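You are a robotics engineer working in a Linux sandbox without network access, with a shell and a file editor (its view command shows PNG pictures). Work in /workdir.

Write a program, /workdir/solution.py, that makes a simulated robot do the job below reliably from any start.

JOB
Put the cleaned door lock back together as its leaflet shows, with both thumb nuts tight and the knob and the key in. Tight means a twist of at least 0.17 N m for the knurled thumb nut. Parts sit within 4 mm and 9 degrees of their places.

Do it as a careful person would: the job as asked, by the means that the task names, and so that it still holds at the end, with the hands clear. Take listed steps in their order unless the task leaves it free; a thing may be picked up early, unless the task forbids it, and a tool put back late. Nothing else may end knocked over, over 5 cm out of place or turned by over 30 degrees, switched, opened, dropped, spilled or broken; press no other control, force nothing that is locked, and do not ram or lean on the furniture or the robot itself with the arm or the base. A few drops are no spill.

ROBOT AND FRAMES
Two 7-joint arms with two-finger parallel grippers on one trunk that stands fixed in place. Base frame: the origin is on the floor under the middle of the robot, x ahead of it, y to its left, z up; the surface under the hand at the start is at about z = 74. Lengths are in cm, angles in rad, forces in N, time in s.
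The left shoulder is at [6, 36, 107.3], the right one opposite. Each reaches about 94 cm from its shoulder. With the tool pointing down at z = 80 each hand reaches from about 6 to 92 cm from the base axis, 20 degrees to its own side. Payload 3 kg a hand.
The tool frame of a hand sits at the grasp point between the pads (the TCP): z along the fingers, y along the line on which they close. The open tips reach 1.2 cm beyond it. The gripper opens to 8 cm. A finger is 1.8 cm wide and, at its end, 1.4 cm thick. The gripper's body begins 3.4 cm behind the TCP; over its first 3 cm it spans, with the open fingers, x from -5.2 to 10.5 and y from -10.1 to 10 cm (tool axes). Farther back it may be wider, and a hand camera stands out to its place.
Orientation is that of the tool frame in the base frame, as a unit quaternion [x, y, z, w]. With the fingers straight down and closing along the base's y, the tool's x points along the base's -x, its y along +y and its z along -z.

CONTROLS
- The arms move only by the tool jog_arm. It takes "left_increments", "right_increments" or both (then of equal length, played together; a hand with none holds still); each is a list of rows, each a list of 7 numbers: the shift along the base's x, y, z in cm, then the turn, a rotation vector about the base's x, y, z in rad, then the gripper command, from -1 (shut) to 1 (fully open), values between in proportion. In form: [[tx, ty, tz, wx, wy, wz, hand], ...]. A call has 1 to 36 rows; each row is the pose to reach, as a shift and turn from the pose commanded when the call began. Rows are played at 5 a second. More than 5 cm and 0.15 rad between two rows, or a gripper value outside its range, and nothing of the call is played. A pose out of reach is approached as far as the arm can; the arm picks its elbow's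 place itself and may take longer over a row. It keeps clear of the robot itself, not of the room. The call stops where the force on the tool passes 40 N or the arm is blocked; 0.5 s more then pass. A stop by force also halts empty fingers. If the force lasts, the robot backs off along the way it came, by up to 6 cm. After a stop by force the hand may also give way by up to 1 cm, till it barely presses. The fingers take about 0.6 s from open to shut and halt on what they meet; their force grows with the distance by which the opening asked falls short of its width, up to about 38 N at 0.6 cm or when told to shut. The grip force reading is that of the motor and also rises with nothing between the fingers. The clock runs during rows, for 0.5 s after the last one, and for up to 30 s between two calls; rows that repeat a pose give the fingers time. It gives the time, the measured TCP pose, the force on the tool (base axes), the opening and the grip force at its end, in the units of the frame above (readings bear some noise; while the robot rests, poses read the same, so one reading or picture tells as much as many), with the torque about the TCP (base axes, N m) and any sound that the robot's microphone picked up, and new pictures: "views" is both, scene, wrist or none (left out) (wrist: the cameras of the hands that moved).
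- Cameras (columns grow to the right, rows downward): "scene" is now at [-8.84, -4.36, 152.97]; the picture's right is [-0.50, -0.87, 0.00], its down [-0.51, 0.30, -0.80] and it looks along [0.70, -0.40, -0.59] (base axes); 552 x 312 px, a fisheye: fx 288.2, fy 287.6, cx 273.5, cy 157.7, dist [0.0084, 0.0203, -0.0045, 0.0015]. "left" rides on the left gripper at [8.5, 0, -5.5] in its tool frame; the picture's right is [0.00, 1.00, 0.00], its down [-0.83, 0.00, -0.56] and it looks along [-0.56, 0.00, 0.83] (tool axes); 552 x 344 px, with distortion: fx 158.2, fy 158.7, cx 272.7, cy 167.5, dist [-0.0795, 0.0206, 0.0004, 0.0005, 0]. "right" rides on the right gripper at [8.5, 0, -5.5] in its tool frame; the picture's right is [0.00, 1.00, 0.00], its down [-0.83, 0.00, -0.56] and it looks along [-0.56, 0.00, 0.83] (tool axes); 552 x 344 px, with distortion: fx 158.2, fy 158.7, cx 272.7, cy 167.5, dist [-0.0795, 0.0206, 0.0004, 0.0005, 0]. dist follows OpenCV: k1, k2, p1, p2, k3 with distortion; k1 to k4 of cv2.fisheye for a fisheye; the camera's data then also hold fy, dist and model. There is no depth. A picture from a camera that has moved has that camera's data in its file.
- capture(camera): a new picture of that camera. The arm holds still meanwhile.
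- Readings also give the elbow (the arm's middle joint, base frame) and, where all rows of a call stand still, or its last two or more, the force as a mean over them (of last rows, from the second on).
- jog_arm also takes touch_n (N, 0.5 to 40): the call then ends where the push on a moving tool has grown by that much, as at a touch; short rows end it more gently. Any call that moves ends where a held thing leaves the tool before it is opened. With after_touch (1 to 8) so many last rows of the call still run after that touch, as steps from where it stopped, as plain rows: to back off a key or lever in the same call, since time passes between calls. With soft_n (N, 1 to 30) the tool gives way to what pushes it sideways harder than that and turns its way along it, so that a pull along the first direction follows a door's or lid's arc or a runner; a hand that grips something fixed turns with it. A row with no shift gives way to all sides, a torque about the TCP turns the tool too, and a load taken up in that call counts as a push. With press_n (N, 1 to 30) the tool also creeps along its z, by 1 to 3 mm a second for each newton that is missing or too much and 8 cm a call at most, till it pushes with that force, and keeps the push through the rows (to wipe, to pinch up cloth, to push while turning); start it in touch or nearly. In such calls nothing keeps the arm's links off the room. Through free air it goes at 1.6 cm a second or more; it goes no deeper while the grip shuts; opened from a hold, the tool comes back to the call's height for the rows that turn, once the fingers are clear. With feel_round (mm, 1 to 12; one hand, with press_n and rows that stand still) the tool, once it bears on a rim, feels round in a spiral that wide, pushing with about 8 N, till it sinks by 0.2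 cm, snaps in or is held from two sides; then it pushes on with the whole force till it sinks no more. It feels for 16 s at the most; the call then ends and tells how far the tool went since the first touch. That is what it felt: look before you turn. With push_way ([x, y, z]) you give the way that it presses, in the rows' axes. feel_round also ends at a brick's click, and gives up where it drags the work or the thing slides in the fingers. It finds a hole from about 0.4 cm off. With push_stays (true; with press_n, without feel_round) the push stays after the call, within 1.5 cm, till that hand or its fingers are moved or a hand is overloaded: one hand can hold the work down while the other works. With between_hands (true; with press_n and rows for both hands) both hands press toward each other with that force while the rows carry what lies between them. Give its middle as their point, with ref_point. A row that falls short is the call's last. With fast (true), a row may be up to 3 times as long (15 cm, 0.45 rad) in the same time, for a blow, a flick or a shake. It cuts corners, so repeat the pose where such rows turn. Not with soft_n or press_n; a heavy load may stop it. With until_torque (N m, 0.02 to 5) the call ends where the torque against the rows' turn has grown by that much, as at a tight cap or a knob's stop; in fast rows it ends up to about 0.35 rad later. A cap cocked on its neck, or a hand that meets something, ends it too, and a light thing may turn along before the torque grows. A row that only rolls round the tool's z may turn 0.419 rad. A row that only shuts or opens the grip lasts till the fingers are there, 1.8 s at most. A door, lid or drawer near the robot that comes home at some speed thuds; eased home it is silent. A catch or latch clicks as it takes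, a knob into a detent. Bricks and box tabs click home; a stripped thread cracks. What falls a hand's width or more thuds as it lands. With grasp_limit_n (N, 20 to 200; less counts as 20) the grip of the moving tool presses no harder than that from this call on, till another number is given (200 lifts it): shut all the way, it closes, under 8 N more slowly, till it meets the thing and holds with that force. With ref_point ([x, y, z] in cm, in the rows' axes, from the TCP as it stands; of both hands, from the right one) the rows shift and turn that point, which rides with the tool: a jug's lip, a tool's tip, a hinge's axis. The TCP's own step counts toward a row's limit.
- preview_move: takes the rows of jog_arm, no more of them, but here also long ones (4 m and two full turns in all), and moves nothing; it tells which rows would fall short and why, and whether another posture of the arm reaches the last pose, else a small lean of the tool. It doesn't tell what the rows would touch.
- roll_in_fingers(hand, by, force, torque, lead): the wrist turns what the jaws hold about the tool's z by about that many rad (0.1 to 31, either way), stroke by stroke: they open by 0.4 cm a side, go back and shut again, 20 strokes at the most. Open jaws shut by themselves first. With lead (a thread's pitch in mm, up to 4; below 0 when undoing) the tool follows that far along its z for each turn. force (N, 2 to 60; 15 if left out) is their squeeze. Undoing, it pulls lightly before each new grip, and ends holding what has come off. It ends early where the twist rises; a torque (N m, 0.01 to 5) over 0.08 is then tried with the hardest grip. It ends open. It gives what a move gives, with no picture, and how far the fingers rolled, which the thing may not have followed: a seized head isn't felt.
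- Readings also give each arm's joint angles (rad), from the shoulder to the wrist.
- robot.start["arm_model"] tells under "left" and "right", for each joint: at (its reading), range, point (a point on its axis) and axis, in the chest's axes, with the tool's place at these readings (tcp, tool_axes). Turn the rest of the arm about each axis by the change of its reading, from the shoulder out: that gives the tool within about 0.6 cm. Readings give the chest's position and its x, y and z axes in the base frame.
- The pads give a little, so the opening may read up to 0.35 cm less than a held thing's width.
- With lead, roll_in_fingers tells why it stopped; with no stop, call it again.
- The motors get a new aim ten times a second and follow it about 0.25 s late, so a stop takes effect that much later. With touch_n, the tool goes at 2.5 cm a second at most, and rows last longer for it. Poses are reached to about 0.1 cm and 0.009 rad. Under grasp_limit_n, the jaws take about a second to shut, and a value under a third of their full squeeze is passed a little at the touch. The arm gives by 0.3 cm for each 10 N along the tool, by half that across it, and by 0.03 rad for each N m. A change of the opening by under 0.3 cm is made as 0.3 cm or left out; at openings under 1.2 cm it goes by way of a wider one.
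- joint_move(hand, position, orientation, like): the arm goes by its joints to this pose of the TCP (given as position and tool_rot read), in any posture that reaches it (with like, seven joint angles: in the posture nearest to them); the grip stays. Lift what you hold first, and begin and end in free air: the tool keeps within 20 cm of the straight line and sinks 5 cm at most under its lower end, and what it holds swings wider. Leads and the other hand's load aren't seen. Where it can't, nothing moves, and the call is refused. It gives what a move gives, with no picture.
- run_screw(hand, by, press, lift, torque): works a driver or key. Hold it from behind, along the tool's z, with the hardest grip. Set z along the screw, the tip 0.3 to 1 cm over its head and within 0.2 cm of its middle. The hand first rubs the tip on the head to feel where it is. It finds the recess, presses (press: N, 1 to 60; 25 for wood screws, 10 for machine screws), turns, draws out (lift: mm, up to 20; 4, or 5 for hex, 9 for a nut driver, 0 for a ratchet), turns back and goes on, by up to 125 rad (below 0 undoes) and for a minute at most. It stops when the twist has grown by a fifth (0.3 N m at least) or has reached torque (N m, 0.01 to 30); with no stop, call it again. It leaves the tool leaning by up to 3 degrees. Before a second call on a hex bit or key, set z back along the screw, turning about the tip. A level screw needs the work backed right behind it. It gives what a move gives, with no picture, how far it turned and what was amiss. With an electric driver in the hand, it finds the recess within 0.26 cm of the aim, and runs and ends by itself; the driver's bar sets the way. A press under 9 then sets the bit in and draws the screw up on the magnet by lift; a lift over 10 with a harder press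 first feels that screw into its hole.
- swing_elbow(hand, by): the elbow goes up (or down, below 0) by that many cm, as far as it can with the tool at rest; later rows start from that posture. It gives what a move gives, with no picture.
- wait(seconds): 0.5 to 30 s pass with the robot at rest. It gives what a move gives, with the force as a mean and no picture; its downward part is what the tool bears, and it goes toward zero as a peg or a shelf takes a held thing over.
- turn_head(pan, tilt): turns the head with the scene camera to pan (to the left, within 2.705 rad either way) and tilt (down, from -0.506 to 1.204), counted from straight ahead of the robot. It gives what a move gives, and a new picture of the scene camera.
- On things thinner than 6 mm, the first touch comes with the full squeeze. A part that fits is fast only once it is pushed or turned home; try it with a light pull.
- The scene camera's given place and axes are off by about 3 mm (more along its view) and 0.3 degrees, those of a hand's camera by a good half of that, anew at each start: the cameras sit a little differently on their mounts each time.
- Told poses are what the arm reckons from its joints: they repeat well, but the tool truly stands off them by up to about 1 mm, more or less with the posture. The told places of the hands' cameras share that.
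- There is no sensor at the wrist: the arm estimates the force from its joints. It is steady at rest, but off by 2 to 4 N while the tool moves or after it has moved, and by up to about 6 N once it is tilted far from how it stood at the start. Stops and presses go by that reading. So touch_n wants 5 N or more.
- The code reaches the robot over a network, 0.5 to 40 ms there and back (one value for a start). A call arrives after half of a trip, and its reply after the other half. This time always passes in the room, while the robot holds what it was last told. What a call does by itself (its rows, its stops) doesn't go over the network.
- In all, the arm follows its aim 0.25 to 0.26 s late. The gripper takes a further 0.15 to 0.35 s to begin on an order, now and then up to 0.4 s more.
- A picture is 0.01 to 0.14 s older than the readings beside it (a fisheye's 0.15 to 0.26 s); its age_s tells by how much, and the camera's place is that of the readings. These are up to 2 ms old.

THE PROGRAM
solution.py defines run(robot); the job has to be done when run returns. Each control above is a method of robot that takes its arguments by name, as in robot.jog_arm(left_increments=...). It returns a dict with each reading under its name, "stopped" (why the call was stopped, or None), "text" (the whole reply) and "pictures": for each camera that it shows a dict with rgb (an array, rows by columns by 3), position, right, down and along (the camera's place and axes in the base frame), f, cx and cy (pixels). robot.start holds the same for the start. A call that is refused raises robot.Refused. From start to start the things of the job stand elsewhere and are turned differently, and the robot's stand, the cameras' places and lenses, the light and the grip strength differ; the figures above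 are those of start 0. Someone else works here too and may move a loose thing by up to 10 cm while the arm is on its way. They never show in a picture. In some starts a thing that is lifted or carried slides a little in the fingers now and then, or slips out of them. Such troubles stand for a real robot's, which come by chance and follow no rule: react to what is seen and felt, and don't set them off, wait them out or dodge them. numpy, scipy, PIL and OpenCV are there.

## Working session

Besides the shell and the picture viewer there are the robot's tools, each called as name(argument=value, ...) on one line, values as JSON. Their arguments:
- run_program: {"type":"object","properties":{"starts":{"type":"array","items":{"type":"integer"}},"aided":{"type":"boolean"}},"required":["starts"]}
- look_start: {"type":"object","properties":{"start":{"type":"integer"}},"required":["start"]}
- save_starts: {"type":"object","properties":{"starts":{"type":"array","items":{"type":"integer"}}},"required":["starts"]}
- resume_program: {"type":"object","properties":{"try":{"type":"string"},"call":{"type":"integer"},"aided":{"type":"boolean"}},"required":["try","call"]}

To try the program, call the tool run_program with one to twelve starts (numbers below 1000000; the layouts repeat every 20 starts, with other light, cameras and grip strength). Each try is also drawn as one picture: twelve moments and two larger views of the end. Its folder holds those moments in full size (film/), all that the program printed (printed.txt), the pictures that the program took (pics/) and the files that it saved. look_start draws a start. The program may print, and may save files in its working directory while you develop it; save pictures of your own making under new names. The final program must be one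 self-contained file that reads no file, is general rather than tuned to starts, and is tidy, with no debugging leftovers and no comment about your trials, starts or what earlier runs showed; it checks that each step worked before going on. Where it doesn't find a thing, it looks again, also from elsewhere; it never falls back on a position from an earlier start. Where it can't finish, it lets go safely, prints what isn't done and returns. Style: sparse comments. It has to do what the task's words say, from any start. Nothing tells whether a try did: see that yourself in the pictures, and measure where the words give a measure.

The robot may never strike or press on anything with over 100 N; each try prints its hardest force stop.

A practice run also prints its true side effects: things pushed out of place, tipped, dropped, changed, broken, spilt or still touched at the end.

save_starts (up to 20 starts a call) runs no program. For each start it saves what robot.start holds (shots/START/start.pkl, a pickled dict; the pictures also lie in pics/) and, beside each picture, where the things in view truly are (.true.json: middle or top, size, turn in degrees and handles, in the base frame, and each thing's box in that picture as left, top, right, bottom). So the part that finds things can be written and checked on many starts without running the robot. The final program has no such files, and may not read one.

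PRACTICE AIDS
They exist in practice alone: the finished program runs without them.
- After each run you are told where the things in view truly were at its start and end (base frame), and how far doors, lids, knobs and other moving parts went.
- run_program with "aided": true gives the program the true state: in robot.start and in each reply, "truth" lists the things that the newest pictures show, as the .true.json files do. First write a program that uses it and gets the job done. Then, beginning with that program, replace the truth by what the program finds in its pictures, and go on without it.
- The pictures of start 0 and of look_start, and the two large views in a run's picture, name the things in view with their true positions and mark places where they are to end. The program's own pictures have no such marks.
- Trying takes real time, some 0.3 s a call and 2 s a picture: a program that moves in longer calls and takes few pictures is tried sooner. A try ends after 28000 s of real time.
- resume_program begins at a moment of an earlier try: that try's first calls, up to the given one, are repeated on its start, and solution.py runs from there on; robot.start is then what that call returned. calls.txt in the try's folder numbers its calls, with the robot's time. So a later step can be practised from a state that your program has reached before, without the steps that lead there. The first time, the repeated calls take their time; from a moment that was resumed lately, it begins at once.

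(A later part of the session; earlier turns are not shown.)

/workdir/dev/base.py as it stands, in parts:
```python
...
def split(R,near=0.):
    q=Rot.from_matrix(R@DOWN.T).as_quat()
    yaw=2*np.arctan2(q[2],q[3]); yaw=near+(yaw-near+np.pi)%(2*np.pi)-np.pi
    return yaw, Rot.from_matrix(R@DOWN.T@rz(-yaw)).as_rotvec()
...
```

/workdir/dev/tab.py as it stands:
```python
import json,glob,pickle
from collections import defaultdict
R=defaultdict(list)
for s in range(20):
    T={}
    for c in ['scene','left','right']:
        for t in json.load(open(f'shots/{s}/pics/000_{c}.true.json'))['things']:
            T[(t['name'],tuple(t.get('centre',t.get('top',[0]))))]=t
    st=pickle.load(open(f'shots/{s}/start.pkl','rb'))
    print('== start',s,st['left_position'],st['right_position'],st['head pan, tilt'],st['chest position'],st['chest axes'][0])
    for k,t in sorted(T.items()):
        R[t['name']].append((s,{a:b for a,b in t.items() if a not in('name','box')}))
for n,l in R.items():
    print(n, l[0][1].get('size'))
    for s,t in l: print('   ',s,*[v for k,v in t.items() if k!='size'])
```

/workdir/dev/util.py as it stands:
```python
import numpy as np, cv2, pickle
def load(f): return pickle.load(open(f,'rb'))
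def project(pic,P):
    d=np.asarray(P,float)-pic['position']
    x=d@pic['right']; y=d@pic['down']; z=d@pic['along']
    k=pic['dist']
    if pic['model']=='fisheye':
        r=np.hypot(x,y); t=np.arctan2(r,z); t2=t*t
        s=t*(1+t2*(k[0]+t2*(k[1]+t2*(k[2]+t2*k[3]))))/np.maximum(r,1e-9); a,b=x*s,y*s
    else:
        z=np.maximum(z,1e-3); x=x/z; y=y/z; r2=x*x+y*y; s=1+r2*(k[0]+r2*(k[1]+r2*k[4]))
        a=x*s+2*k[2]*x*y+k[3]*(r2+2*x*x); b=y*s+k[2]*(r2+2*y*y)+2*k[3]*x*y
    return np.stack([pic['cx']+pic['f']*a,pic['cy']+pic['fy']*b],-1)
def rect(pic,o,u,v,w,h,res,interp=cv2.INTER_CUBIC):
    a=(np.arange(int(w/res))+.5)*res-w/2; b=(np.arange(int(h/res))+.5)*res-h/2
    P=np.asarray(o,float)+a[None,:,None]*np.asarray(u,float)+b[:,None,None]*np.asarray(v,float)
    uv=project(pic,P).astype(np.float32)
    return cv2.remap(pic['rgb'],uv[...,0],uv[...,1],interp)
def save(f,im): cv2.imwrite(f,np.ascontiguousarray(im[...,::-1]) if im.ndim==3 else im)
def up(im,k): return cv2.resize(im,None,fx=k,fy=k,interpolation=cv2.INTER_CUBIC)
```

View /workdir/tmp/a.png

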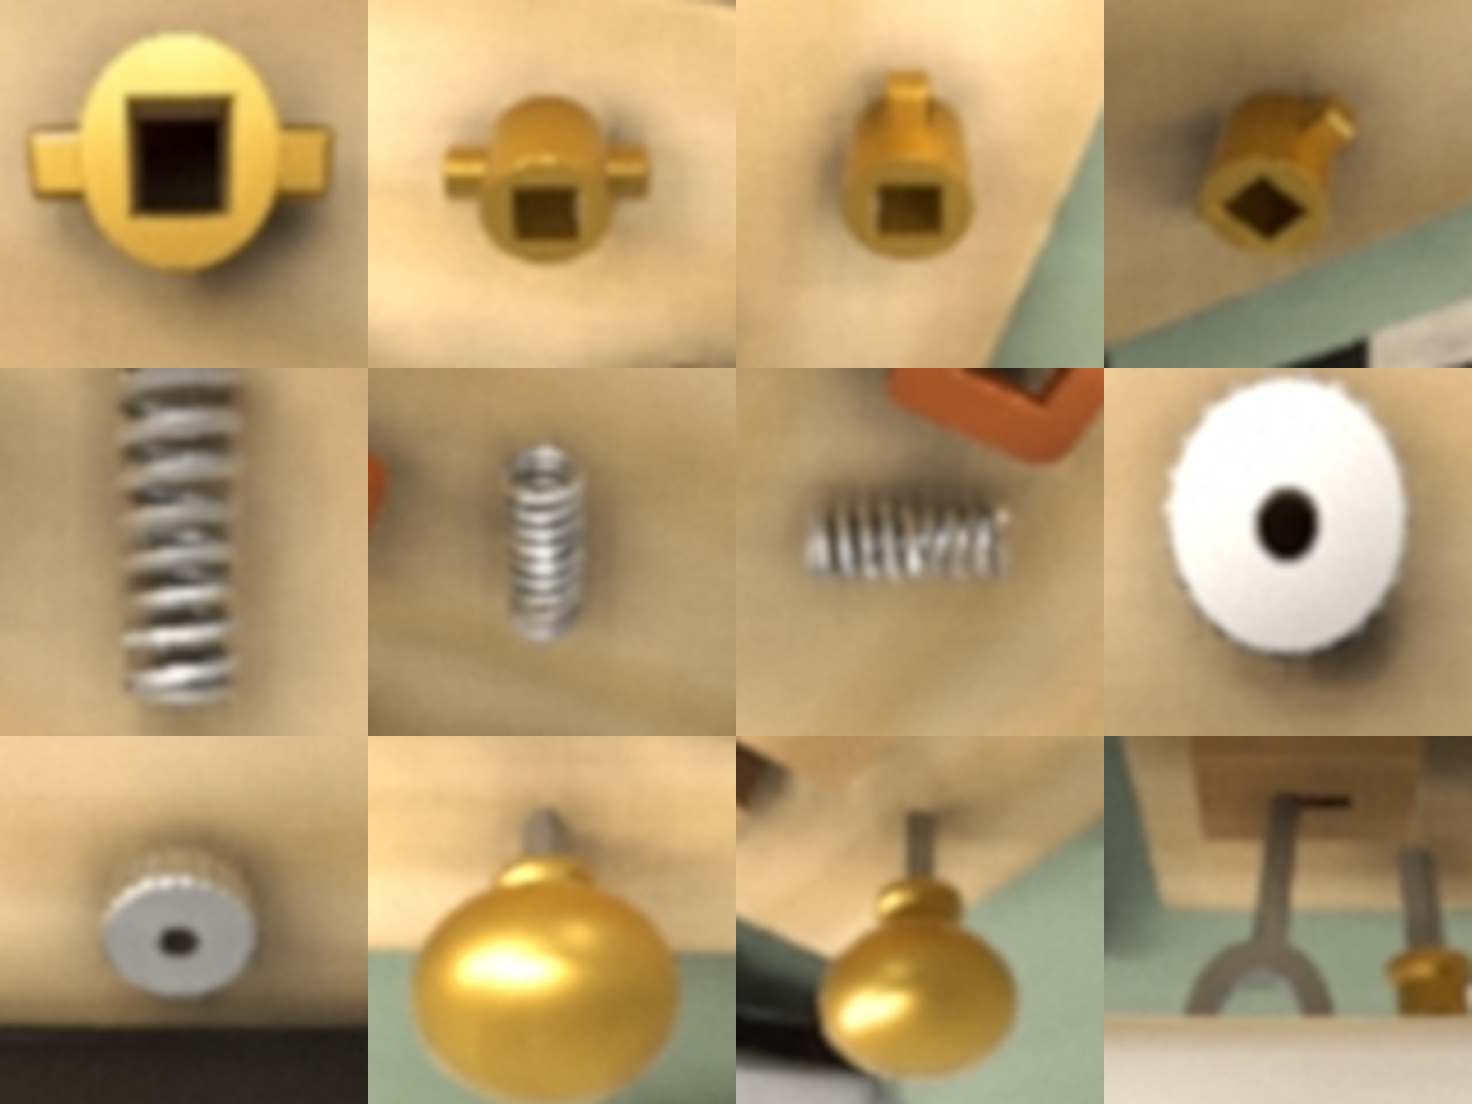

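View /workdir/tmp/b.png

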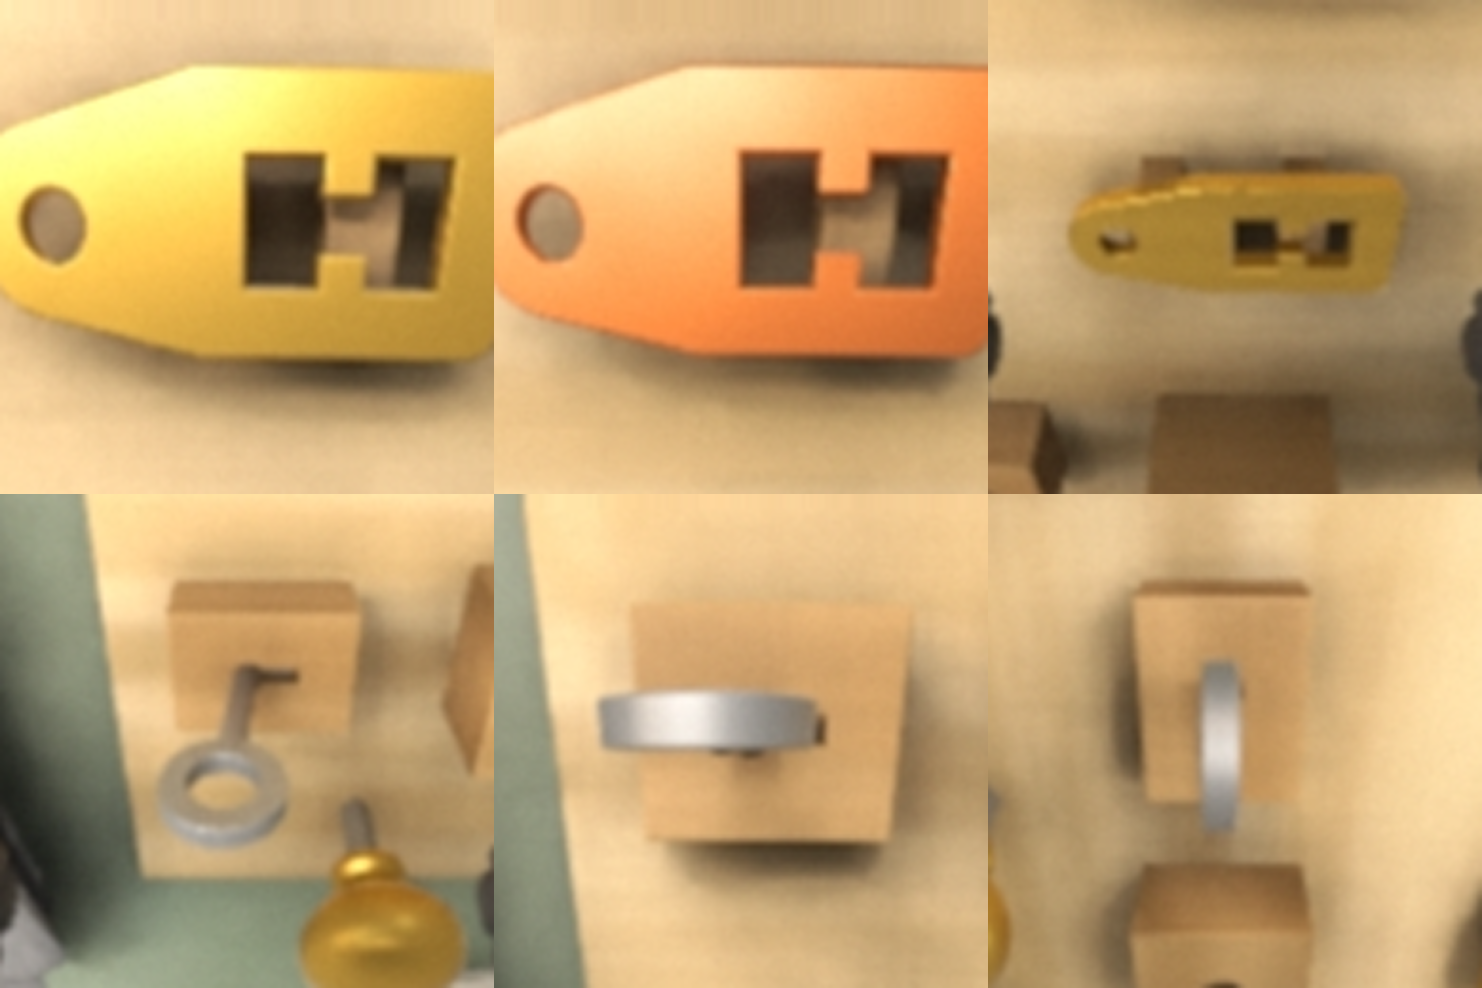

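```bash
cd /workdir
python3 -c "
import sys,glob,os; sys.path.insert(0,'dev')
from util import *
d='runs/005_start0/'
def grid(im,res,w,h):
    im=im.copy()
    for x in np.arange(-int(w/2),int(w/2)+1):
        u=int((x+w/2)/res); cv2.line(im,(u,0),(u,im.shape[0]),(255,60,60) if x==0 else (90,200,255),1); cv2.putText(im,str(x),(u+2,12),0,0.45,(255,255,0))
    for y in np.arange(-int(h/2),int(h/2)+1):
        v=int((h/2-y)/res); cv2.line(im,(0,v),(im.shape[1],v),(255,60,60) if y==0 else (90,200,255),1); cv2.putText(im,str(y),(2,v-2),0,0.45,(255,255,0))
    return im
ims=[]
for n in ['case_0','case_4','case_5','case_3']:
    pic=load(d+n+'.pkl')['pic']; pic['rgb']=(255*(pic['rgb']/255.)**0.6).astype(np.uint8)
    r=rect(pic,[48,-6.5,75.2],[0,-1,0],[-1,0,0],17,12,0.022)
    ims.append(cv2.addWeighted(r,0.75,grid(r,0.022,17,12),0.25,0))
save('tmp/a.png',np.vstack([np.hstack(ims[:2]),np.hstack(ims[2:])]))
"
```

```text
(no output)
```

View /workdir/tmp/a.png

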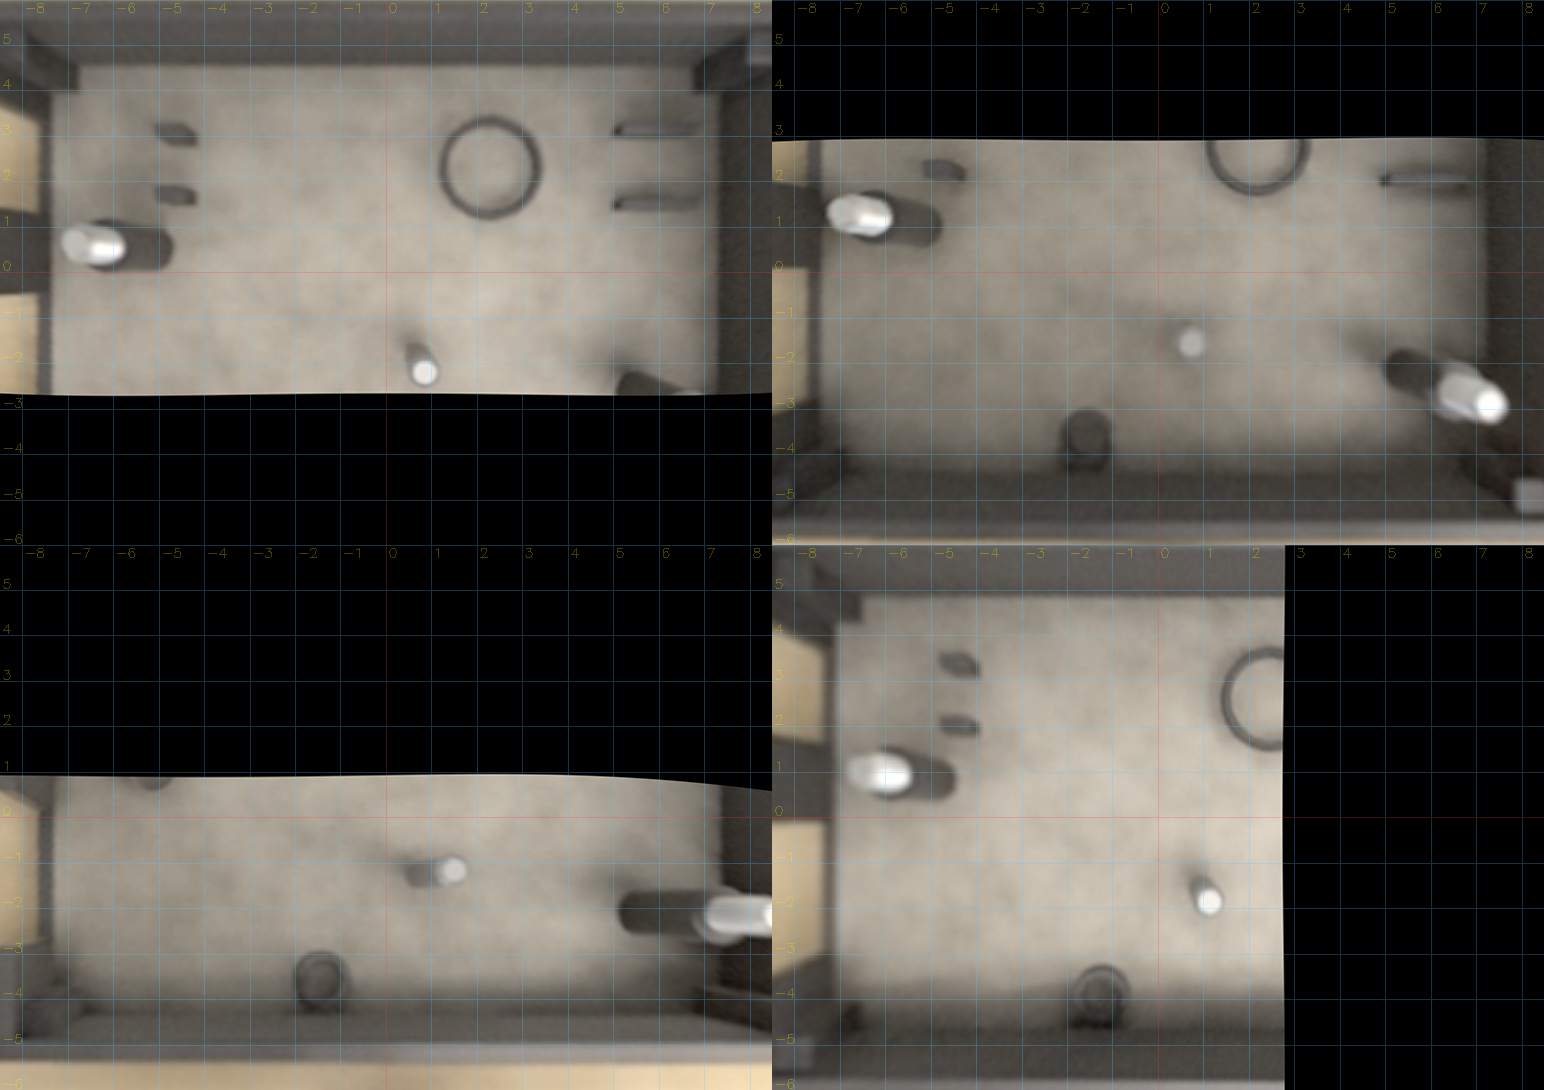

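```bash
cd /workdir; cat > dev/meas.py <<'E'
# dimension measuring by parametric edge fit (dev only)
import numpy as np, cv2, pickle, sys
sys.path.insert(0,'dev')
from util import *
from scipy.spatial.transform import Rotation as Rot
from scipy.optimize import least_squares
def box(x0,x1,y0,y1): return ('p',np.array([[x0,y0],[x1,y0],[x1,y1],[x0,y1]],float))
def poly(*p): return ('p',np.array(p,float))
def disc(x,y,r): return ('c',np.array([x,y,r],float))
def inside(ring,xy):
    if ring[0]=='c': return np.hypot(*(xy-ring[1][:2]).T)<ring[1][2]
    p=ring[1]; q=np.roll(p,-1,0); x,y=xy[:,:1],xy[:,1:]
    c=((p[:,1]>y)!=(q[:,1]>y))&(x<(q[:,0]-p[:,0])*(y-p[:,1])/(q[:,1]-p[:,1]+1e-12)+p[:,0])
    return c.sum(1)%2==1
def solid(M,P):
    o=np.zeros(len(P),bool)
    for z0,z1,out,*holes in M:
        k=np.flatnonzero((P[:,2]>z0)&(P[:,2]<z1)&~o)
        if not len(k): continue
        k=k[inside(out,P[k,:2])]
        for h in holes: k=k[~inside(h,P[k,:2])]
        o[k]=True
    return o
def samples(M,eye,counts,sp=0.08):
    P=[];T=[]; it=[0]
    def cnt(L):
        if it[0]>=len(counts): counts.append(max(2,int(L/sp)))
        it[0]+=1; n=counts[it[0]-1]; return (np.arange(n)+.5)/n
    for z0,z1,*rings in M:
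        for kind,g in rings:
            ups=[]
            if kind=='c':
                a=cnt(6.28*g[2])*2*np.pi; xy=g[:2]+g[2]*np.c_[np.cos(a),np.sin(a)]; t=np.c_[-np.sin(a),np.cos(a)]
                d=eye[:2]-g[:2]; b=np.arctan2(d[1],d[0]); c=np.arccos(min(0.99,g[2]/np.hypot(*d)))
                ups=[g[:2]+g[2]*np.array([np.cos(b+s*c),np.sin(b+s*c)]) for s in(1,-1)]
            else:
                xy=[];t=[]
                for a,b in zip(g,np.roll(g,-1,0)):
                    L=np.hypot(*(b-a)); s=cnt(L); xy.append(a+s[:,None]*(b-a)); t.append(np.tile((b-a)/L,(len(s),1)))
                xy=np.vstack(xy);t=np.vstack(t); ups=g
            for z in(z0,z1): P.append(np.c_[xy,np.full(len(xy),z)]);T.append(np.c_[t,np.zeros(len(t))])
            for u in ups:
                s=cnt(z1-z0); P.append(np.c_[np.tile(u,(len(s),1)),z0+s*(z1-z0)]);T.append(np.tile([0,0,1.],(len(s),1)))
    return np.vstack(P),np.vstack(T)
def visible(M,P,T,eye):
    d=eye-P; d/=np.linalg.norm(d,axis=1)[:,None]
    ok=np.ones(len(P),bool)
    for s in np.r_[0.03:0.5:0.04,0.5:6:0.1]:
        k=np.flatnonzero(ok); ok[k]=~solid(M,P[k]+s*d[k])
    a=np.where(np.abs(T[:,2:])>.5,[[1.,0,0]],[[0,0,1.]]); b=np.cross(T,a)
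    n=sum(solid(M,P+0.02*(np.cos(t)*a+np.sin(t)*b)).astype(int) for t in np.arange(8)*np.pi/4+0.39)
    return ok&~((n==4)&(np.abs(T[:,2])<.5))&(n<8)
def cal(rec,c):
    pic=dict(rec['pic']); R=rec['R']; D=R@Rot.from_rotvec(c[3:6]).as_matrix()@R.T
    pic['position']=pic['position']+R@c[:3]
    for k in('right','down','along'): pic[k]=D@pic[k]
    if len(c)>6: pic['f']*=1+c[6]; pic['fy']*=1+c[6]
    return pic
def feat(rgb):
    g=np.sqrt(cv2.GaussianBlur(rgb.astype(np.float32),(0,0),0.5)/255+0.02); y=g.mean(2)
    return np.dstack([y,1.5*(g[...,0]-g[...,1]),1.5*(g[...,1]-g[...,2])])
def search(F,uv,n,R):
    s=np.arange(-R-1,R+1.01,0.5); t=np.c_[-n[:,1],n[:,0]]
    q=uv[:,None]+s[None,:,None]*n[:,None]
    pr=sum(cv2.remap(F,*(np.float32((q+k*t[:,None])[...,i]) for i in(0,1)),cv2.INTER_CUBIC) for k in(-1,0,1))/3
    g=np.linalg.norm(pr[:,2:]-pr[:,:-2],axis=2); s=s[1:-1]
    pk=(g[:,1:-1]>=g[:,2:])&(g[:,1:-1]>=g[:,:-2])
    sc=np.where(pk,np.minimum(g[:,1:-1],0.08)**.7*np.exp(-.5*(s[1:-1]/(0.6*R))**2),0); j=sc.argmax(1)+1; i=np.arange(len(g))
    a,b,c=g[i,j-1],g[i,j],g[i,j+1]
    return s[j]+0.25*(a-c)/np.minimum(a-2*b+c,-1e-6), np.where(sc.max(1)>0,np.clip((b-0.008)/0.04,0,1),0)
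def place(q): return Rot.from_euler('z',q['yaw'],degrees=True).as_matrix(),np.array([q['X'],q['Y'],q['Z']])
def fit(model,par,free,recs,c,fitcam=False,Rs=(5,4,3,2,1.5,1.5),prior=None,out=None,box_=None,k=4,perview=0):
    par=dict(par); c=np.array(c,float); Fs=[feat(r['pic']['rgb']) for r in recs]; dv=np.zeros((len(recs),3))
    for R in Rs:
        M=model(par); Rm,t=place(par); obs=[]
        for r,F,d in zip(recs,Fs,dv):
            pic=cal(r,c); pic['position']=pic['position']+d; eye=(pic['position']-t)@Rm; counts=[]
            P,T=samples(M,eye,counts); ok=visible(M,P,T,eye)
            W=P@Rm.T+t; uv=project(pic,W); tt=project(pic,W+0.01*T@Rm.T)-uv; L=np.linalg.norm(tt,axis=1); n=np.c_[-tt[:,1],tt[:,0]]/(L[:,None]+1e-9)
            ok&=(uv[:,0]>3)&(uv[:,0]<548)&(uv[:,1]>3)&(uv[:,1]<np.where(np.abs(uv[:,0]-272)<55,275,204))&(L>0.02)&((W-pic['position'])@pic['along']>2)
            off,w=search(F,uv[ok],n[ok],R); obs.append((eye,counts,ok,uv[ok]+off[:,None]*n[ok],n[ok],w,uv[ok]))
        nf=len(free)
        def res(x):
            q=dict(par); q.update(zip(free,x[:nf])); cc=x[nf:nf+len(c)] if fitcam else c; M=model(q); Rm,t=place(q); o=[]
            D=x[-dv.size:].reshape(-1,3) if perview else dv
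            for r,(eye,counts,ok,tg,n,w,_),d in zip(recs,obs,D):
                P,_=samples(M,eye,counts); o.append(w*((project(cal(r,cc),P[ok]@Rm.T+t-d)-tg)*n).sum(1))
            o.append(1.0*(x[:nf]-x0[:nf]))
            if perview: o.append(np.repeat(D.ravel()/perview*0.3,10))
            return np.concatenate(o)
        x0=np.r_[[par[k_] for k_ in free],c if fitcam else [],dv.ravel() if perview else []]
        s=least_squares(res,x0,loss='cauchy',f_scale=R/4,max_nfev=5,diff_step=None)
        par.update(zip(free,s.x[:nf]))
        if fitcam: c=s.x[nf:nf+len(c)]
        if perview: dv=s.x[-dv.size:].reshape(-1,3)
    print('median res',np.median(np.abs(s.fun)).round(3),{k_:round(float(par[k_]),3) for k_ in free},'cam',c.round(4))
    if perview: print(dv.round(3))
    if out:
        ims=[]
        for r,(eye,counts,ok,tg,n,w,uv) in zip(recs,obs):
            m=(uv.min(0)+uv.max(0))/2; h=box_; kk=k
            im=up(cv2.getRectSubPix(r['pic']['rgb'],(2*h[0],2*h[1]),(float(round(m[0]))+.5,float(round(m[1]))+.5)),kk); im=(255*(im/255.)**.7).astype(np.uint8)
            for p in uv[::2]: cv2.circle(im,tuple(np.int32(((p-np.round(m)-.5+np.array(h))*kk-.5)*16)),10,(255,0,0),-1,cv2.LINE_AA,4)
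            ims.append(im)
        per=max(1,1560//ims[0].shape[1]); ims+=[ims[0]*0]*(-len(ims)%per)
        save(out,np.vstack([np.hstack(ims[i:i+per]) for i in range(0,len(ims),per)]))
    return par,c
E
cat > dev/m_case.py <<'E'
from meas import *
d='runs/005_start0/'
recs=[load(d+n+'.pkl') for n in 'case_0 case_1 case_2 case_3 case_4 case_5 case_6 case_o0 case_o2 case_o3'.split()]
def model(q):
    class Q: pass
    Q.__dict__; g=type('g',(),q)
    L,W,H,f=g.L,g.W,g.H,g.f; l=g.l; w=g.w
    M=[(0,f,box(-L,L,-W,W)),
       (f,H,poly((-L,g.n0),(-L,-W),(L,-W),(L,W),(-L,W),(-L,g.n3),(-l,g.n3),(-l,w),(l,w),(l,-w),(-l,-w),(-l,g.n0))),
       (f,H,box(-L,-l,g.n1,g.n2))]
    for sx in(1,-1):
        for sy in(1,-1): M.append((f,g.lh,box(*sorted([sx*l,sx*g.lx]),*sorted([sy*w,sy*g.ly]))))
    for x,y in((g.ax,g.ay),(g.bx,g.by)): M+=[(f,g.ph,disc(x,y,g.pr)),(g.ph,g.sh,disc(x,y,g.sr))]
    M+=[(f,g.pinh,disc(g.pinx,g.piny,g.pinr)),(f,g.rh,disc(g.rx,g.ry,g.ro),disc(g.rx,g.ry,g.ri)),(f,g.kh,disc(g.kx,g.ky,g.ko),disc(g.kx,g.ky,g.ki))]
    for s in(1,-1):
        M.append((f,g.gh,box(g.g0,g.g1,*sorted([g.gy+s*g.gi,g.gy+s*g.go]))))
        M.append((f,g.th,box(g.t0,g.t1,*sorted([g.ty+s*g.ti,g.ty+s*g.to]))))
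    return M
par=dict(X=48,Y=-6.5,Z=74.9,yaw=-90,L=7.5,W=5,H=2.4,f=0.3,l=7.2,w=4.7,n0=-2.9,n1=-0.15,n2=1.55,n3=3.55,lh=2.1,lx=6.6,ly=4.1,ax=-5.1,ay=0.75,bx=5.7,by=-2.4,ph=2.1,pr=.5,sh=3.0,sr=.35,
 pinh=1.7,pinx=0.8,piny=-1.5,pinr=.28,rh=.45,rx=2.35,ry=2.55,ro=1.1,ri=.95,kh=.5,kx=-1.4,ky=-3.85,ko=.6,ki=.4,gh=.8,g0=-4.6,g1=-4.1,gy=2.55,gi=.5,go=.8,th=.7,t0=5.1,t1=6.7,ty=2.55,ti=.65,to=.85)
if __name__=='__main__':
    par,c=fit(model,par,['yaw','H'],recs,[0.25,0,0,0,0,0],True,Rs=(8,6,5,4))
    par,c=fit(model,par,[k for k in par if k not in('L','W')],recs,c,True,Rs=(4,3,2,1.5),out='tmp/a.png',box_=(130,75),k=2)
    pickle.dump((par,c),open('tmp/case.pkl','wb'))
E
time python3 dev/m_case.py
```

```text
median res 0.658 {'yaw': -90.405, 'H': 2.326} cam [-0.2492  0.0738  0.1419  0.0033  0.0029  0.0053]
median res 0.195 {'X': 48.054, 'Y': -6.451, 'Z': 83.005, 'yaw': -89.994, 'H': 2.276, 'f': 0.318, 'l': 7.142, 'w': 4.638, 'n0': -3.004, 'n1': -0.211, 'n2': 1.411, 'n3': 3.432, 'lh': 1.945, 'lx': 6.573, 'ly': 4.032, 'ax': -5.01, 'ay': 0.699, 'bx': 5.488, 'by': -2.398, 'ph': 2.083, 'pr': 0.464, 'sh': 2.801, 'sr': 0.325, 'pinh': 1.768, 'pinx': 0.703, 'piny': -1.583, 'pinr': 0.278, 'rh': 0.511, 'rx': 2.313, 'ry': 2.445, 'ro': 0.993, 'ri': 0.993, 'kh': 0.417, 'kx': -1.416, 'ky': -3.822, 'ko': 0.595, 'ki': 0.437, 'gh': 0.712, 'g0': -4.594, 'g1': -4.07, 'gy': 2.432, 'gi': 0.476, 'go': 0.81, 'th': 0.372, 't0': 4.869, 't1': 7.1, 'ty': 2.446, 'ti': 0.637, 'to': 0.91} cam [-2.7030e-01  5.1700e-02 -7.8595e+00  1.9000e-03  5.0000e-04 -2.4000e-03]
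real	0m34.930s
user	0m39.050s
sys	0m0.252s
```

View /workdir/tmp/a.png

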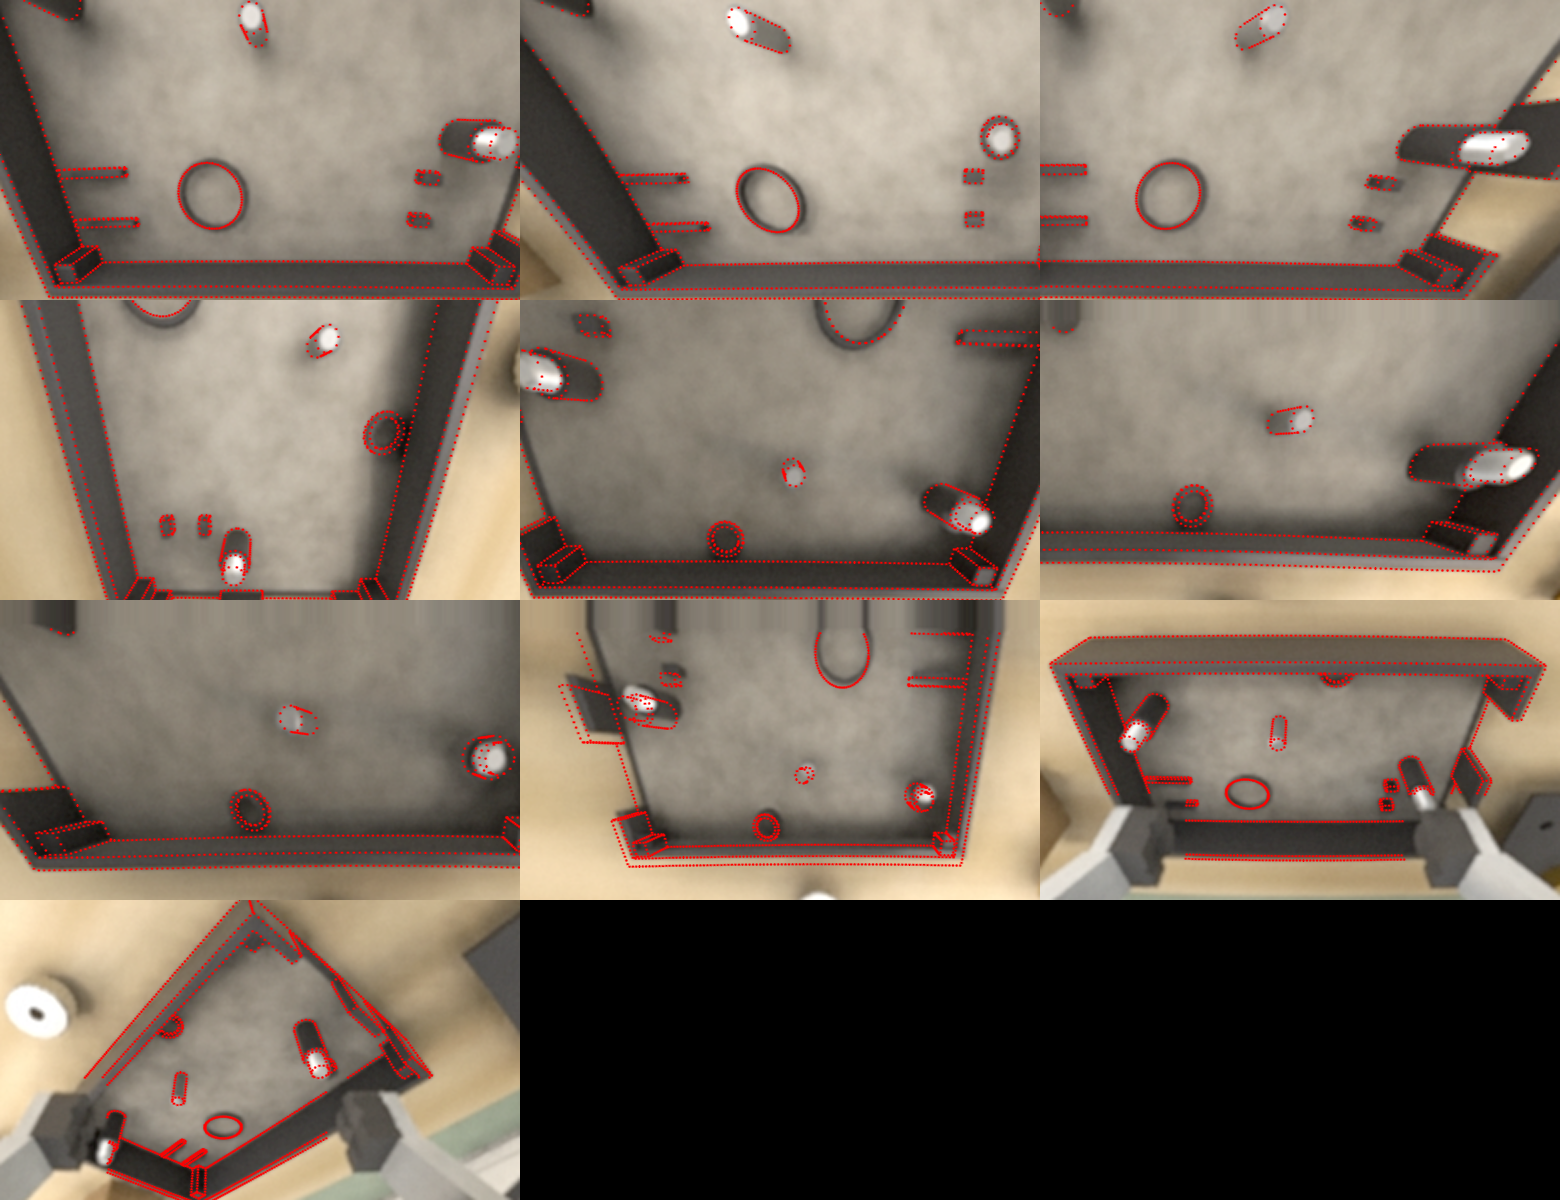

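```bash
cd /workdir; cat > dev/m_case2.py <<'E'
from m_case import *
par,c=pickle.load(open('tmp/case.pkl','rb'))
recs=[r for i,r in enumerate(recs) if i!=7]
c[2]+=par['Z']-74.9; par['Z']=74.9; par.update(ro=1.12,ri=0.92,rh=0.5,th=0.6,t0=5.0,t1=6.6,ph=2.0,lh=2.0,sh=3.0,sr=0.27)
print(c)
par,c=fit(model,par,[k for k in par if k not in('L','W','Z','X','Y')],recs,c,True,Rs=(2,1.5,1.5,1.2),out='tmp/a.png',box_=(130,75),k=3,perview=0.05)
pickle.dump((par,c),open('tmp/case2.pkl','wb'))
E
time python3 dev/m_case2.py; python3 -c "
import sys; sys.path.insert(0,'dev')
from util import *
d='runs/005_start0/'
def c(n,P,h=30,k=6):
    pic=load(d+n+'.pkl')['pic']; u,v=project(pic,[48+P[1],-6.5-P[0],74.9+P[2]])
    return (255*(up(cv2.getRectSubPix(pic['rgb'],(2*h,2*h),(float(round(u))+.5,float(round(v))+.5)),k)/255.)**.6).astype(np.uint8)
save('tmp/b.png',np.vstack([np.hstack([c('case_2',[-5,.7,2]),c('case_o2',[-5,.7,2]),c('case_5',[5.5,-2.4,2]),c('case_o3',[-5,.7,2])]),np.hstack([c('case_2',[6,2.4,.5]),c('case_1',[6,2.4,.5]),c('case_5',[-1.4,-3.8,.5]),c('case_3',[-1.4,-3.8,.5])])]))
"
```

```text
[-0.27027504  0.05167358  0.24555138  0.00186684  0.0005012  -0.00236816]
median res 0.154 {'yaw': -89.989, 'H': 2.287, 'f': 0.334, 'l': 7.142, 'w': 4.637, 'n0': -3.017, 'n1': -0.213, 'n2': 1.412, 'n3': 3.423, 'lh': 1.927, 'lx': 6.582, 'ly': 4.037, 'ax': -5.025, 'ay': 0.702, 'bx': 5.425, 'by': -2.401, 'ph': 2.06, 'pr': 0.469, 'sh': 3.022, 'sr': 0.322, 'pinh': 1.733, 'pinx': 0.692, 'piny': -1.586, 'pinr': 0.283, 'rh': 0.418, 'rx': 2.206, 'ry': 2.443, 'ro': 1.109, 'ri': 0.892, 'kh': 0.393, 'kx': -1.416, 'ky': -3.829, 'ko': 0.601, 'ki': 0.425, 'gh': 0.704, 'g0': -4.618, 'g1': -4.072, 'gy': 2.462, 'gi': 0.458, 'go': 0.836, 'th': 0.367, 't0': 4.894, 't1': 6.634, 'ty': 2.466, 'ti': 0.613, 'to':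 0.934} cam [-0.2574  0.0671  0.2344  0.0027 -0.0012 -0.002 ]
[[-0.013  0.005  0.008]
 [ 0.015  0.012 -0.004]
 [-0.006 -0.018 -0.005]
 [ 0.001  0.006 -0.012]
 [ 0.005  0.001  0.013]
 [-0.007  0.015 -0.002]
 [-0.028 -0.022 -0.   ]
 [-0.058  0.025  0.037]
 [-0.024 -0.016 -0.084]]
real	0m38.488s
user	0m41.425s
sys	0m0.276s
```

View /workdir/tmp/b.png

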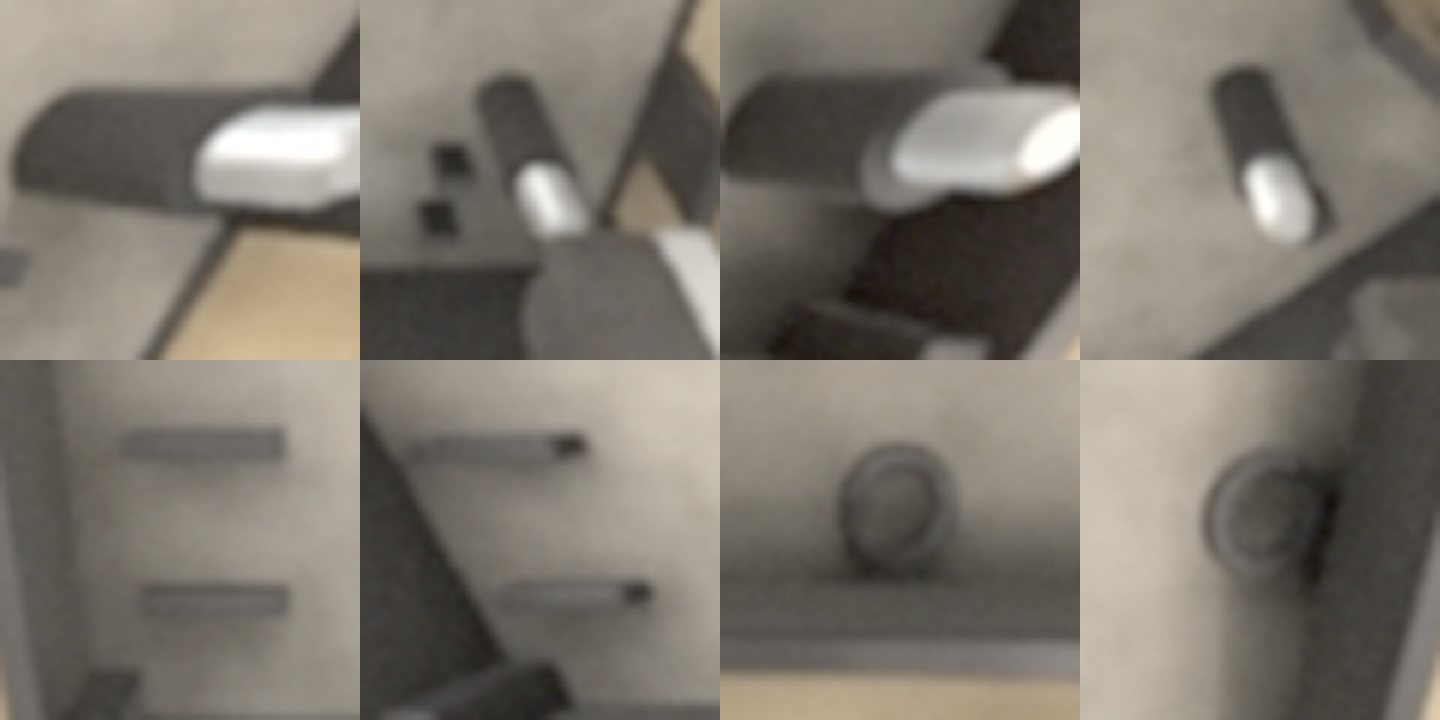

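```bash
cd /workdir; cat > dev/m_parts.py <<'E'
from meas import *
d='runs/005_start0/'
_,c=pickle.load(open('tmp/case2.pkl','rb'))
def R(s): return [load(d+n+'.pkl') for n in s.split()]
def G(q): return type('g',(),q)
def dead(q):
    g=G(q); return [(0,g.H,box(-5.5,g.h1,-g.hw,g.hw)),(0,g.t,box(g.h1,g.L,-g.tw,g.tw),box(g.s0,g.s1,-g.sw,g.sw)),(g.t,g.ph,disc(g.px,0,g.pr))]
def latch(q):
    g=G(q); return [(0,g.H,poly((-6.4,g.hw),(-6.4,g.ny),(g.bx,-g.hw),(g.h1,-g.hw),(g.h1,g.hw))),(0,g.t,box(g.h1,g.f0,-g.sw,g.sw)),(0,g.ft,box(g.f0,g.L,-g.fw,g.fw),box(g.i0,g.i1,-g.iw,g.iw))]
def lever(q):
    g=G(q)
    side=[(-2.9,g.c0),(g.c1,g.W),(g.k,g.W),(g.k1,g.w1),(g.k2,g.w2),(g.L,g.w3)]
    return [(0,g.t,poly(*side,*[(x,-y) for x,y in side[::-1]]),disc(g.px,0,g.pr),poly((g.a,-g.u),(g.b,-g.u),(g.b,-g.v),(g.c,-g.v),(g.c,-g.u),(g.d,-g.u),(g.d,g.u),(g.c,g.u),(g.c,g.v2),(g.b,g.v2),(g.b,g.u),(g.a,g.u)))]
def fol(q):
    g=G(q); return [(0,g.H,disc(0,0,g.r),box(-g.s,g.s,-g.s,g.s))]+[(g.z0,g.z1,box(-g.w,g.w,*sorted([s*0.7,s*g.L]))) for s in(1,-1)]
def cover(q):
    g=G(q); return [(0,g.t,box(-g.L,g.L,-g.W,g.W),disc(g.ax,g.ay,g.r),disc(g.bx,g.by,g.r),disc(g.kx,g.ky,g.kr),box(g.k0,g.kx-0.3,g.ky-g.kw,g.ky+g.kw),disc(g.cx,g.cy,g.ci)),(g.t,g.H,disc(g.cx,g.cy,g.co),disc(g.cx,g.cy,g.ci))]
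def nut(q):
    g=G(q); return [(0,g.H,disc(0,0,g.r),disc(0,0,g.i))]
jobs=dict(
 dead=(dead,dict(X=31.6,Y=11.7,Z=74.9,yaw=-140,H=1.6,h1=-2.5,hw=1.3,t=0.4,L=5.5,tw=1.1,s0=3,s1=4.7,sw=.35,ph=1.4,px=0.6,pr=.22),'dead_0 dead_1 dead_2 dead_3',(140,55)),
 latch=(latch,dict(X=43.1,Y=19.2,Z=74.9,yaw=78,H=1.6,hw=.9,ny=.5,bx=-5.3,h1=-3.9,t=1.,f0=1.7,sw=.4,ft=.9,L=6.4,fw=2,i0=2.1,i1=6.0,iw=1.6),'latch_0 latch_1 latch_2',(150,65)),
 lev1=(lever,dict(X=42,Y=-21.5,Z=75.9,yaw=-90,t=.4,c0=1.,c1=-2.6,W=1.3,k=.7,k1=2.4,w1=.75,k2=2.75,w2=.48,L=2.9,w3=.15,px=2.1,pr=.33,a=-2.,b=-1.1,c=-.6,d=.2,u=.6,v=.3,v2=.3),'lev1_0 lev1_1 lev1_2',(85,45)),
 lev2=(lever,dict(X=36,Y=-21.5,Z=75.9,yaw=-90,t=.4,c0=1.,c1=-2.6,W=1.3,k=.7,k1=2.4,w1=.75,k2=2.75,w2=.48,L=2.9,w3=.15,px=2.1,pr=.33,a=-2.,b=-1.1,c=-.6,d=.2,u=.6,v=.3,v2=.3),'lev2_0 lev2_1 lev2_2',(85,45)),
 fol=(fol,dict(X=31.1,Y=-26.5,Z=74.9,yaw=13,H=1.6,r=.85,s=.43,z0=.3,z1=.9,w=.25,L=1.4),'fol_0 fol_1 fol_2 fol_3',(40,35)),
 cover=(cover,dict(X=54.5,Y=11.5,Z=75.9,yaw=-90,t=.3,L=7.05,W=4.55,ax=-5,ay=.7,bx=5.4,by=-2.4,r=.35,kx=-1.4,ky=-3.8,kr=.35,k0=-2.7,kw=.18,cx=2.2,cy=2.4,ci=.6,co=1.2,H=1.4),'cover_0 cover_1 cover_2 cover_3',(125,70)),
 nut=(nut,dict(X=39.7,Y=-7.3,Z=74.9,yaw=0,H=1.3,r=1.17,i=.3),'nut_0 nut_1 nut_2',(40,40)))
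ims=[]
for n in sys.argv[1:]:
    m,par,rs,b=jobs[n]; print(n)
    par,_=fit(m,par,['X','Y','yaw'],R(rs),c,Rs=(5,3))
    par,_=fit(m,par,[k for k in par if k!='Z'],R(rs),c,Rs=(5,4,3,2,1.5,1.2),out=f'tmp/{n}.png',box_=b,k=1560//(2*b[0]*(2 if b[0]>100 else len(rs.split())))if b[0]<=100 else 2.5,perview=0.02)
    ims.append(cv2.imread(f'tmp/{n}.png'))
W=max(i.shape[1] for i in ims); cv2.imwrite('tmp/a.png',np.vstack([np.pad(i,((0,0),(0,W-i.shape[1]),(0,0))) for i in ims]))
E
sed -i 's/    if perview: print(dv.round(3))/    if perview: print("dv max",np.abs(dv).max().round(3))/' dev/meas.py
python3 dev/m_parts.py dead latch | grep -v "{'X': [-0-9.]*, 'Y': [-0-9.]*, 'yaw': [-0-9.]*}" | sed 's/cam.*//'; cp tmp/a.png tmp/b.png;  python3 dev/m_parts.py lev1 lev2 fol cover nut | grep -v "{'X': [-0-9.]*, 'Y': [-0-9.]*, 'yaw': [-0-9.]*}"| sed 's/cam.*//'; python3 -c "
import cv2,numpy as np
ims=[cv2.imread(f'tmp/{n}.png') for n in ['lev1','fol','cover']]
W=max(i.shape[1] for i in ims); cv2.imwrite('tmp/a.png',np.vstack([np.pad(i,((0,0),(0,W-i.shape[1]),(0,0))) for i in ims]))"
```

```text
dead
median res 0.137 {'X': 31.72, 'Y': 11.708, 'yaw': -140.185, 'H': 1.449, 'h1': -2.143, 'hw': 1.277, 't': 0.271, 'L': 5.491, 'tw': 1.087, 's0': 2.904, 's1': 4.744, 'sw': 0.36, 'ph': 1.206, 'px': 0.681, 'pr': 0.25} 
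dv max 0.048
latch
median res 0.15 {'X': 43.194, 'Y': 19.367, 'yaw': 78.013, 'H': 1.473, 'hw': 0.882, 'ny': 0.727, 'bx': -5.717, 'h1': -3.672, 't': 1.055, 'f0': 1.739, 'sw': 0.403, 'ft': 0.808, 'L': 6.352, 'fw': 2.023, 'i0': 2.193, 'i1': 5.812, 'iw': 1.589} 
dv max 0.028
lev1
median res 0.203 {'X': 42.097, 'Y': -21.48, 'yaw': -90.12, 't': 0.303, 'c0': 0.97, 'c1': -2.732, 'W': 1.274, 'k': 0.436, 'k1': 2.298, 'w1': 0.822, 'k2': 2.616, 'w2': 0.632, 'L': 2.834, 'w3': 0.22, 'px': 1.965, 'pr': 0.331, 'a': -2.116, 'b': -1.332, 'c': -0.815, 'd': -0.061, 'u': 0.566, 'v': 0.288, 'v2': 0.243} 
dv max 0.085
lev2
median res 0.153 {'X': 36.096, 'Y': -21.452, 'yaw': -89.981, 't': 0.323, 'c0': 0.954, 'c1': -2.732, 'W': 1.269, 'k': 0.485, 'k1': 2.338, 'w1': 0.816, 'k2': 2.642, 'w2': 0.639, 'L': 2.87, 'w3': 0.165, 'px': 1.989, 'pr': 0.325, 'a': -2.102, 'b': -1.319, 'c': -0.813, 'd': -0.032, 'u': 0.571, 'v': 0.314, 'v2': 0.248} 
dv max 0.033
fol
median res 0.19 {'X': 31.183, 'Y': -26.449, 'yaw': 14.334, 'H': 1.544, 'r': 0.816, 's': 0.395, 'z0': 0.367, 'z1': 0.991, 'w': 0.248, 'L': 1.333} 
dv max 0.237
cover
median res 0.139 {'X': 54.599, 'Y': 11.567, 'yaw': -90.01, 't': 0.0, 'L': 7.216, 'W': 4.654, 'ax': -5.165, 'ay': 0.702, 'bx': 5.555, 'by': -2.493, 'r': 0.328, 'kx': -1.401, 'ky': -3.84, 'kr': 0.334, 'k0': -2.767, 'kw': 0.206, 'cx': 2.245, 'cy': 2.443, 'ci': 0.609, 'co': 1.454, 'H': 1.153} 
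dv max 0.218
nut
median res 0.119 {'X': 39.78, 'Y': -7.239, 'yaw': -0.035, 'H': 1.269, 'r': 1.159, 'i': 0.272} 
dv max 0.01
```

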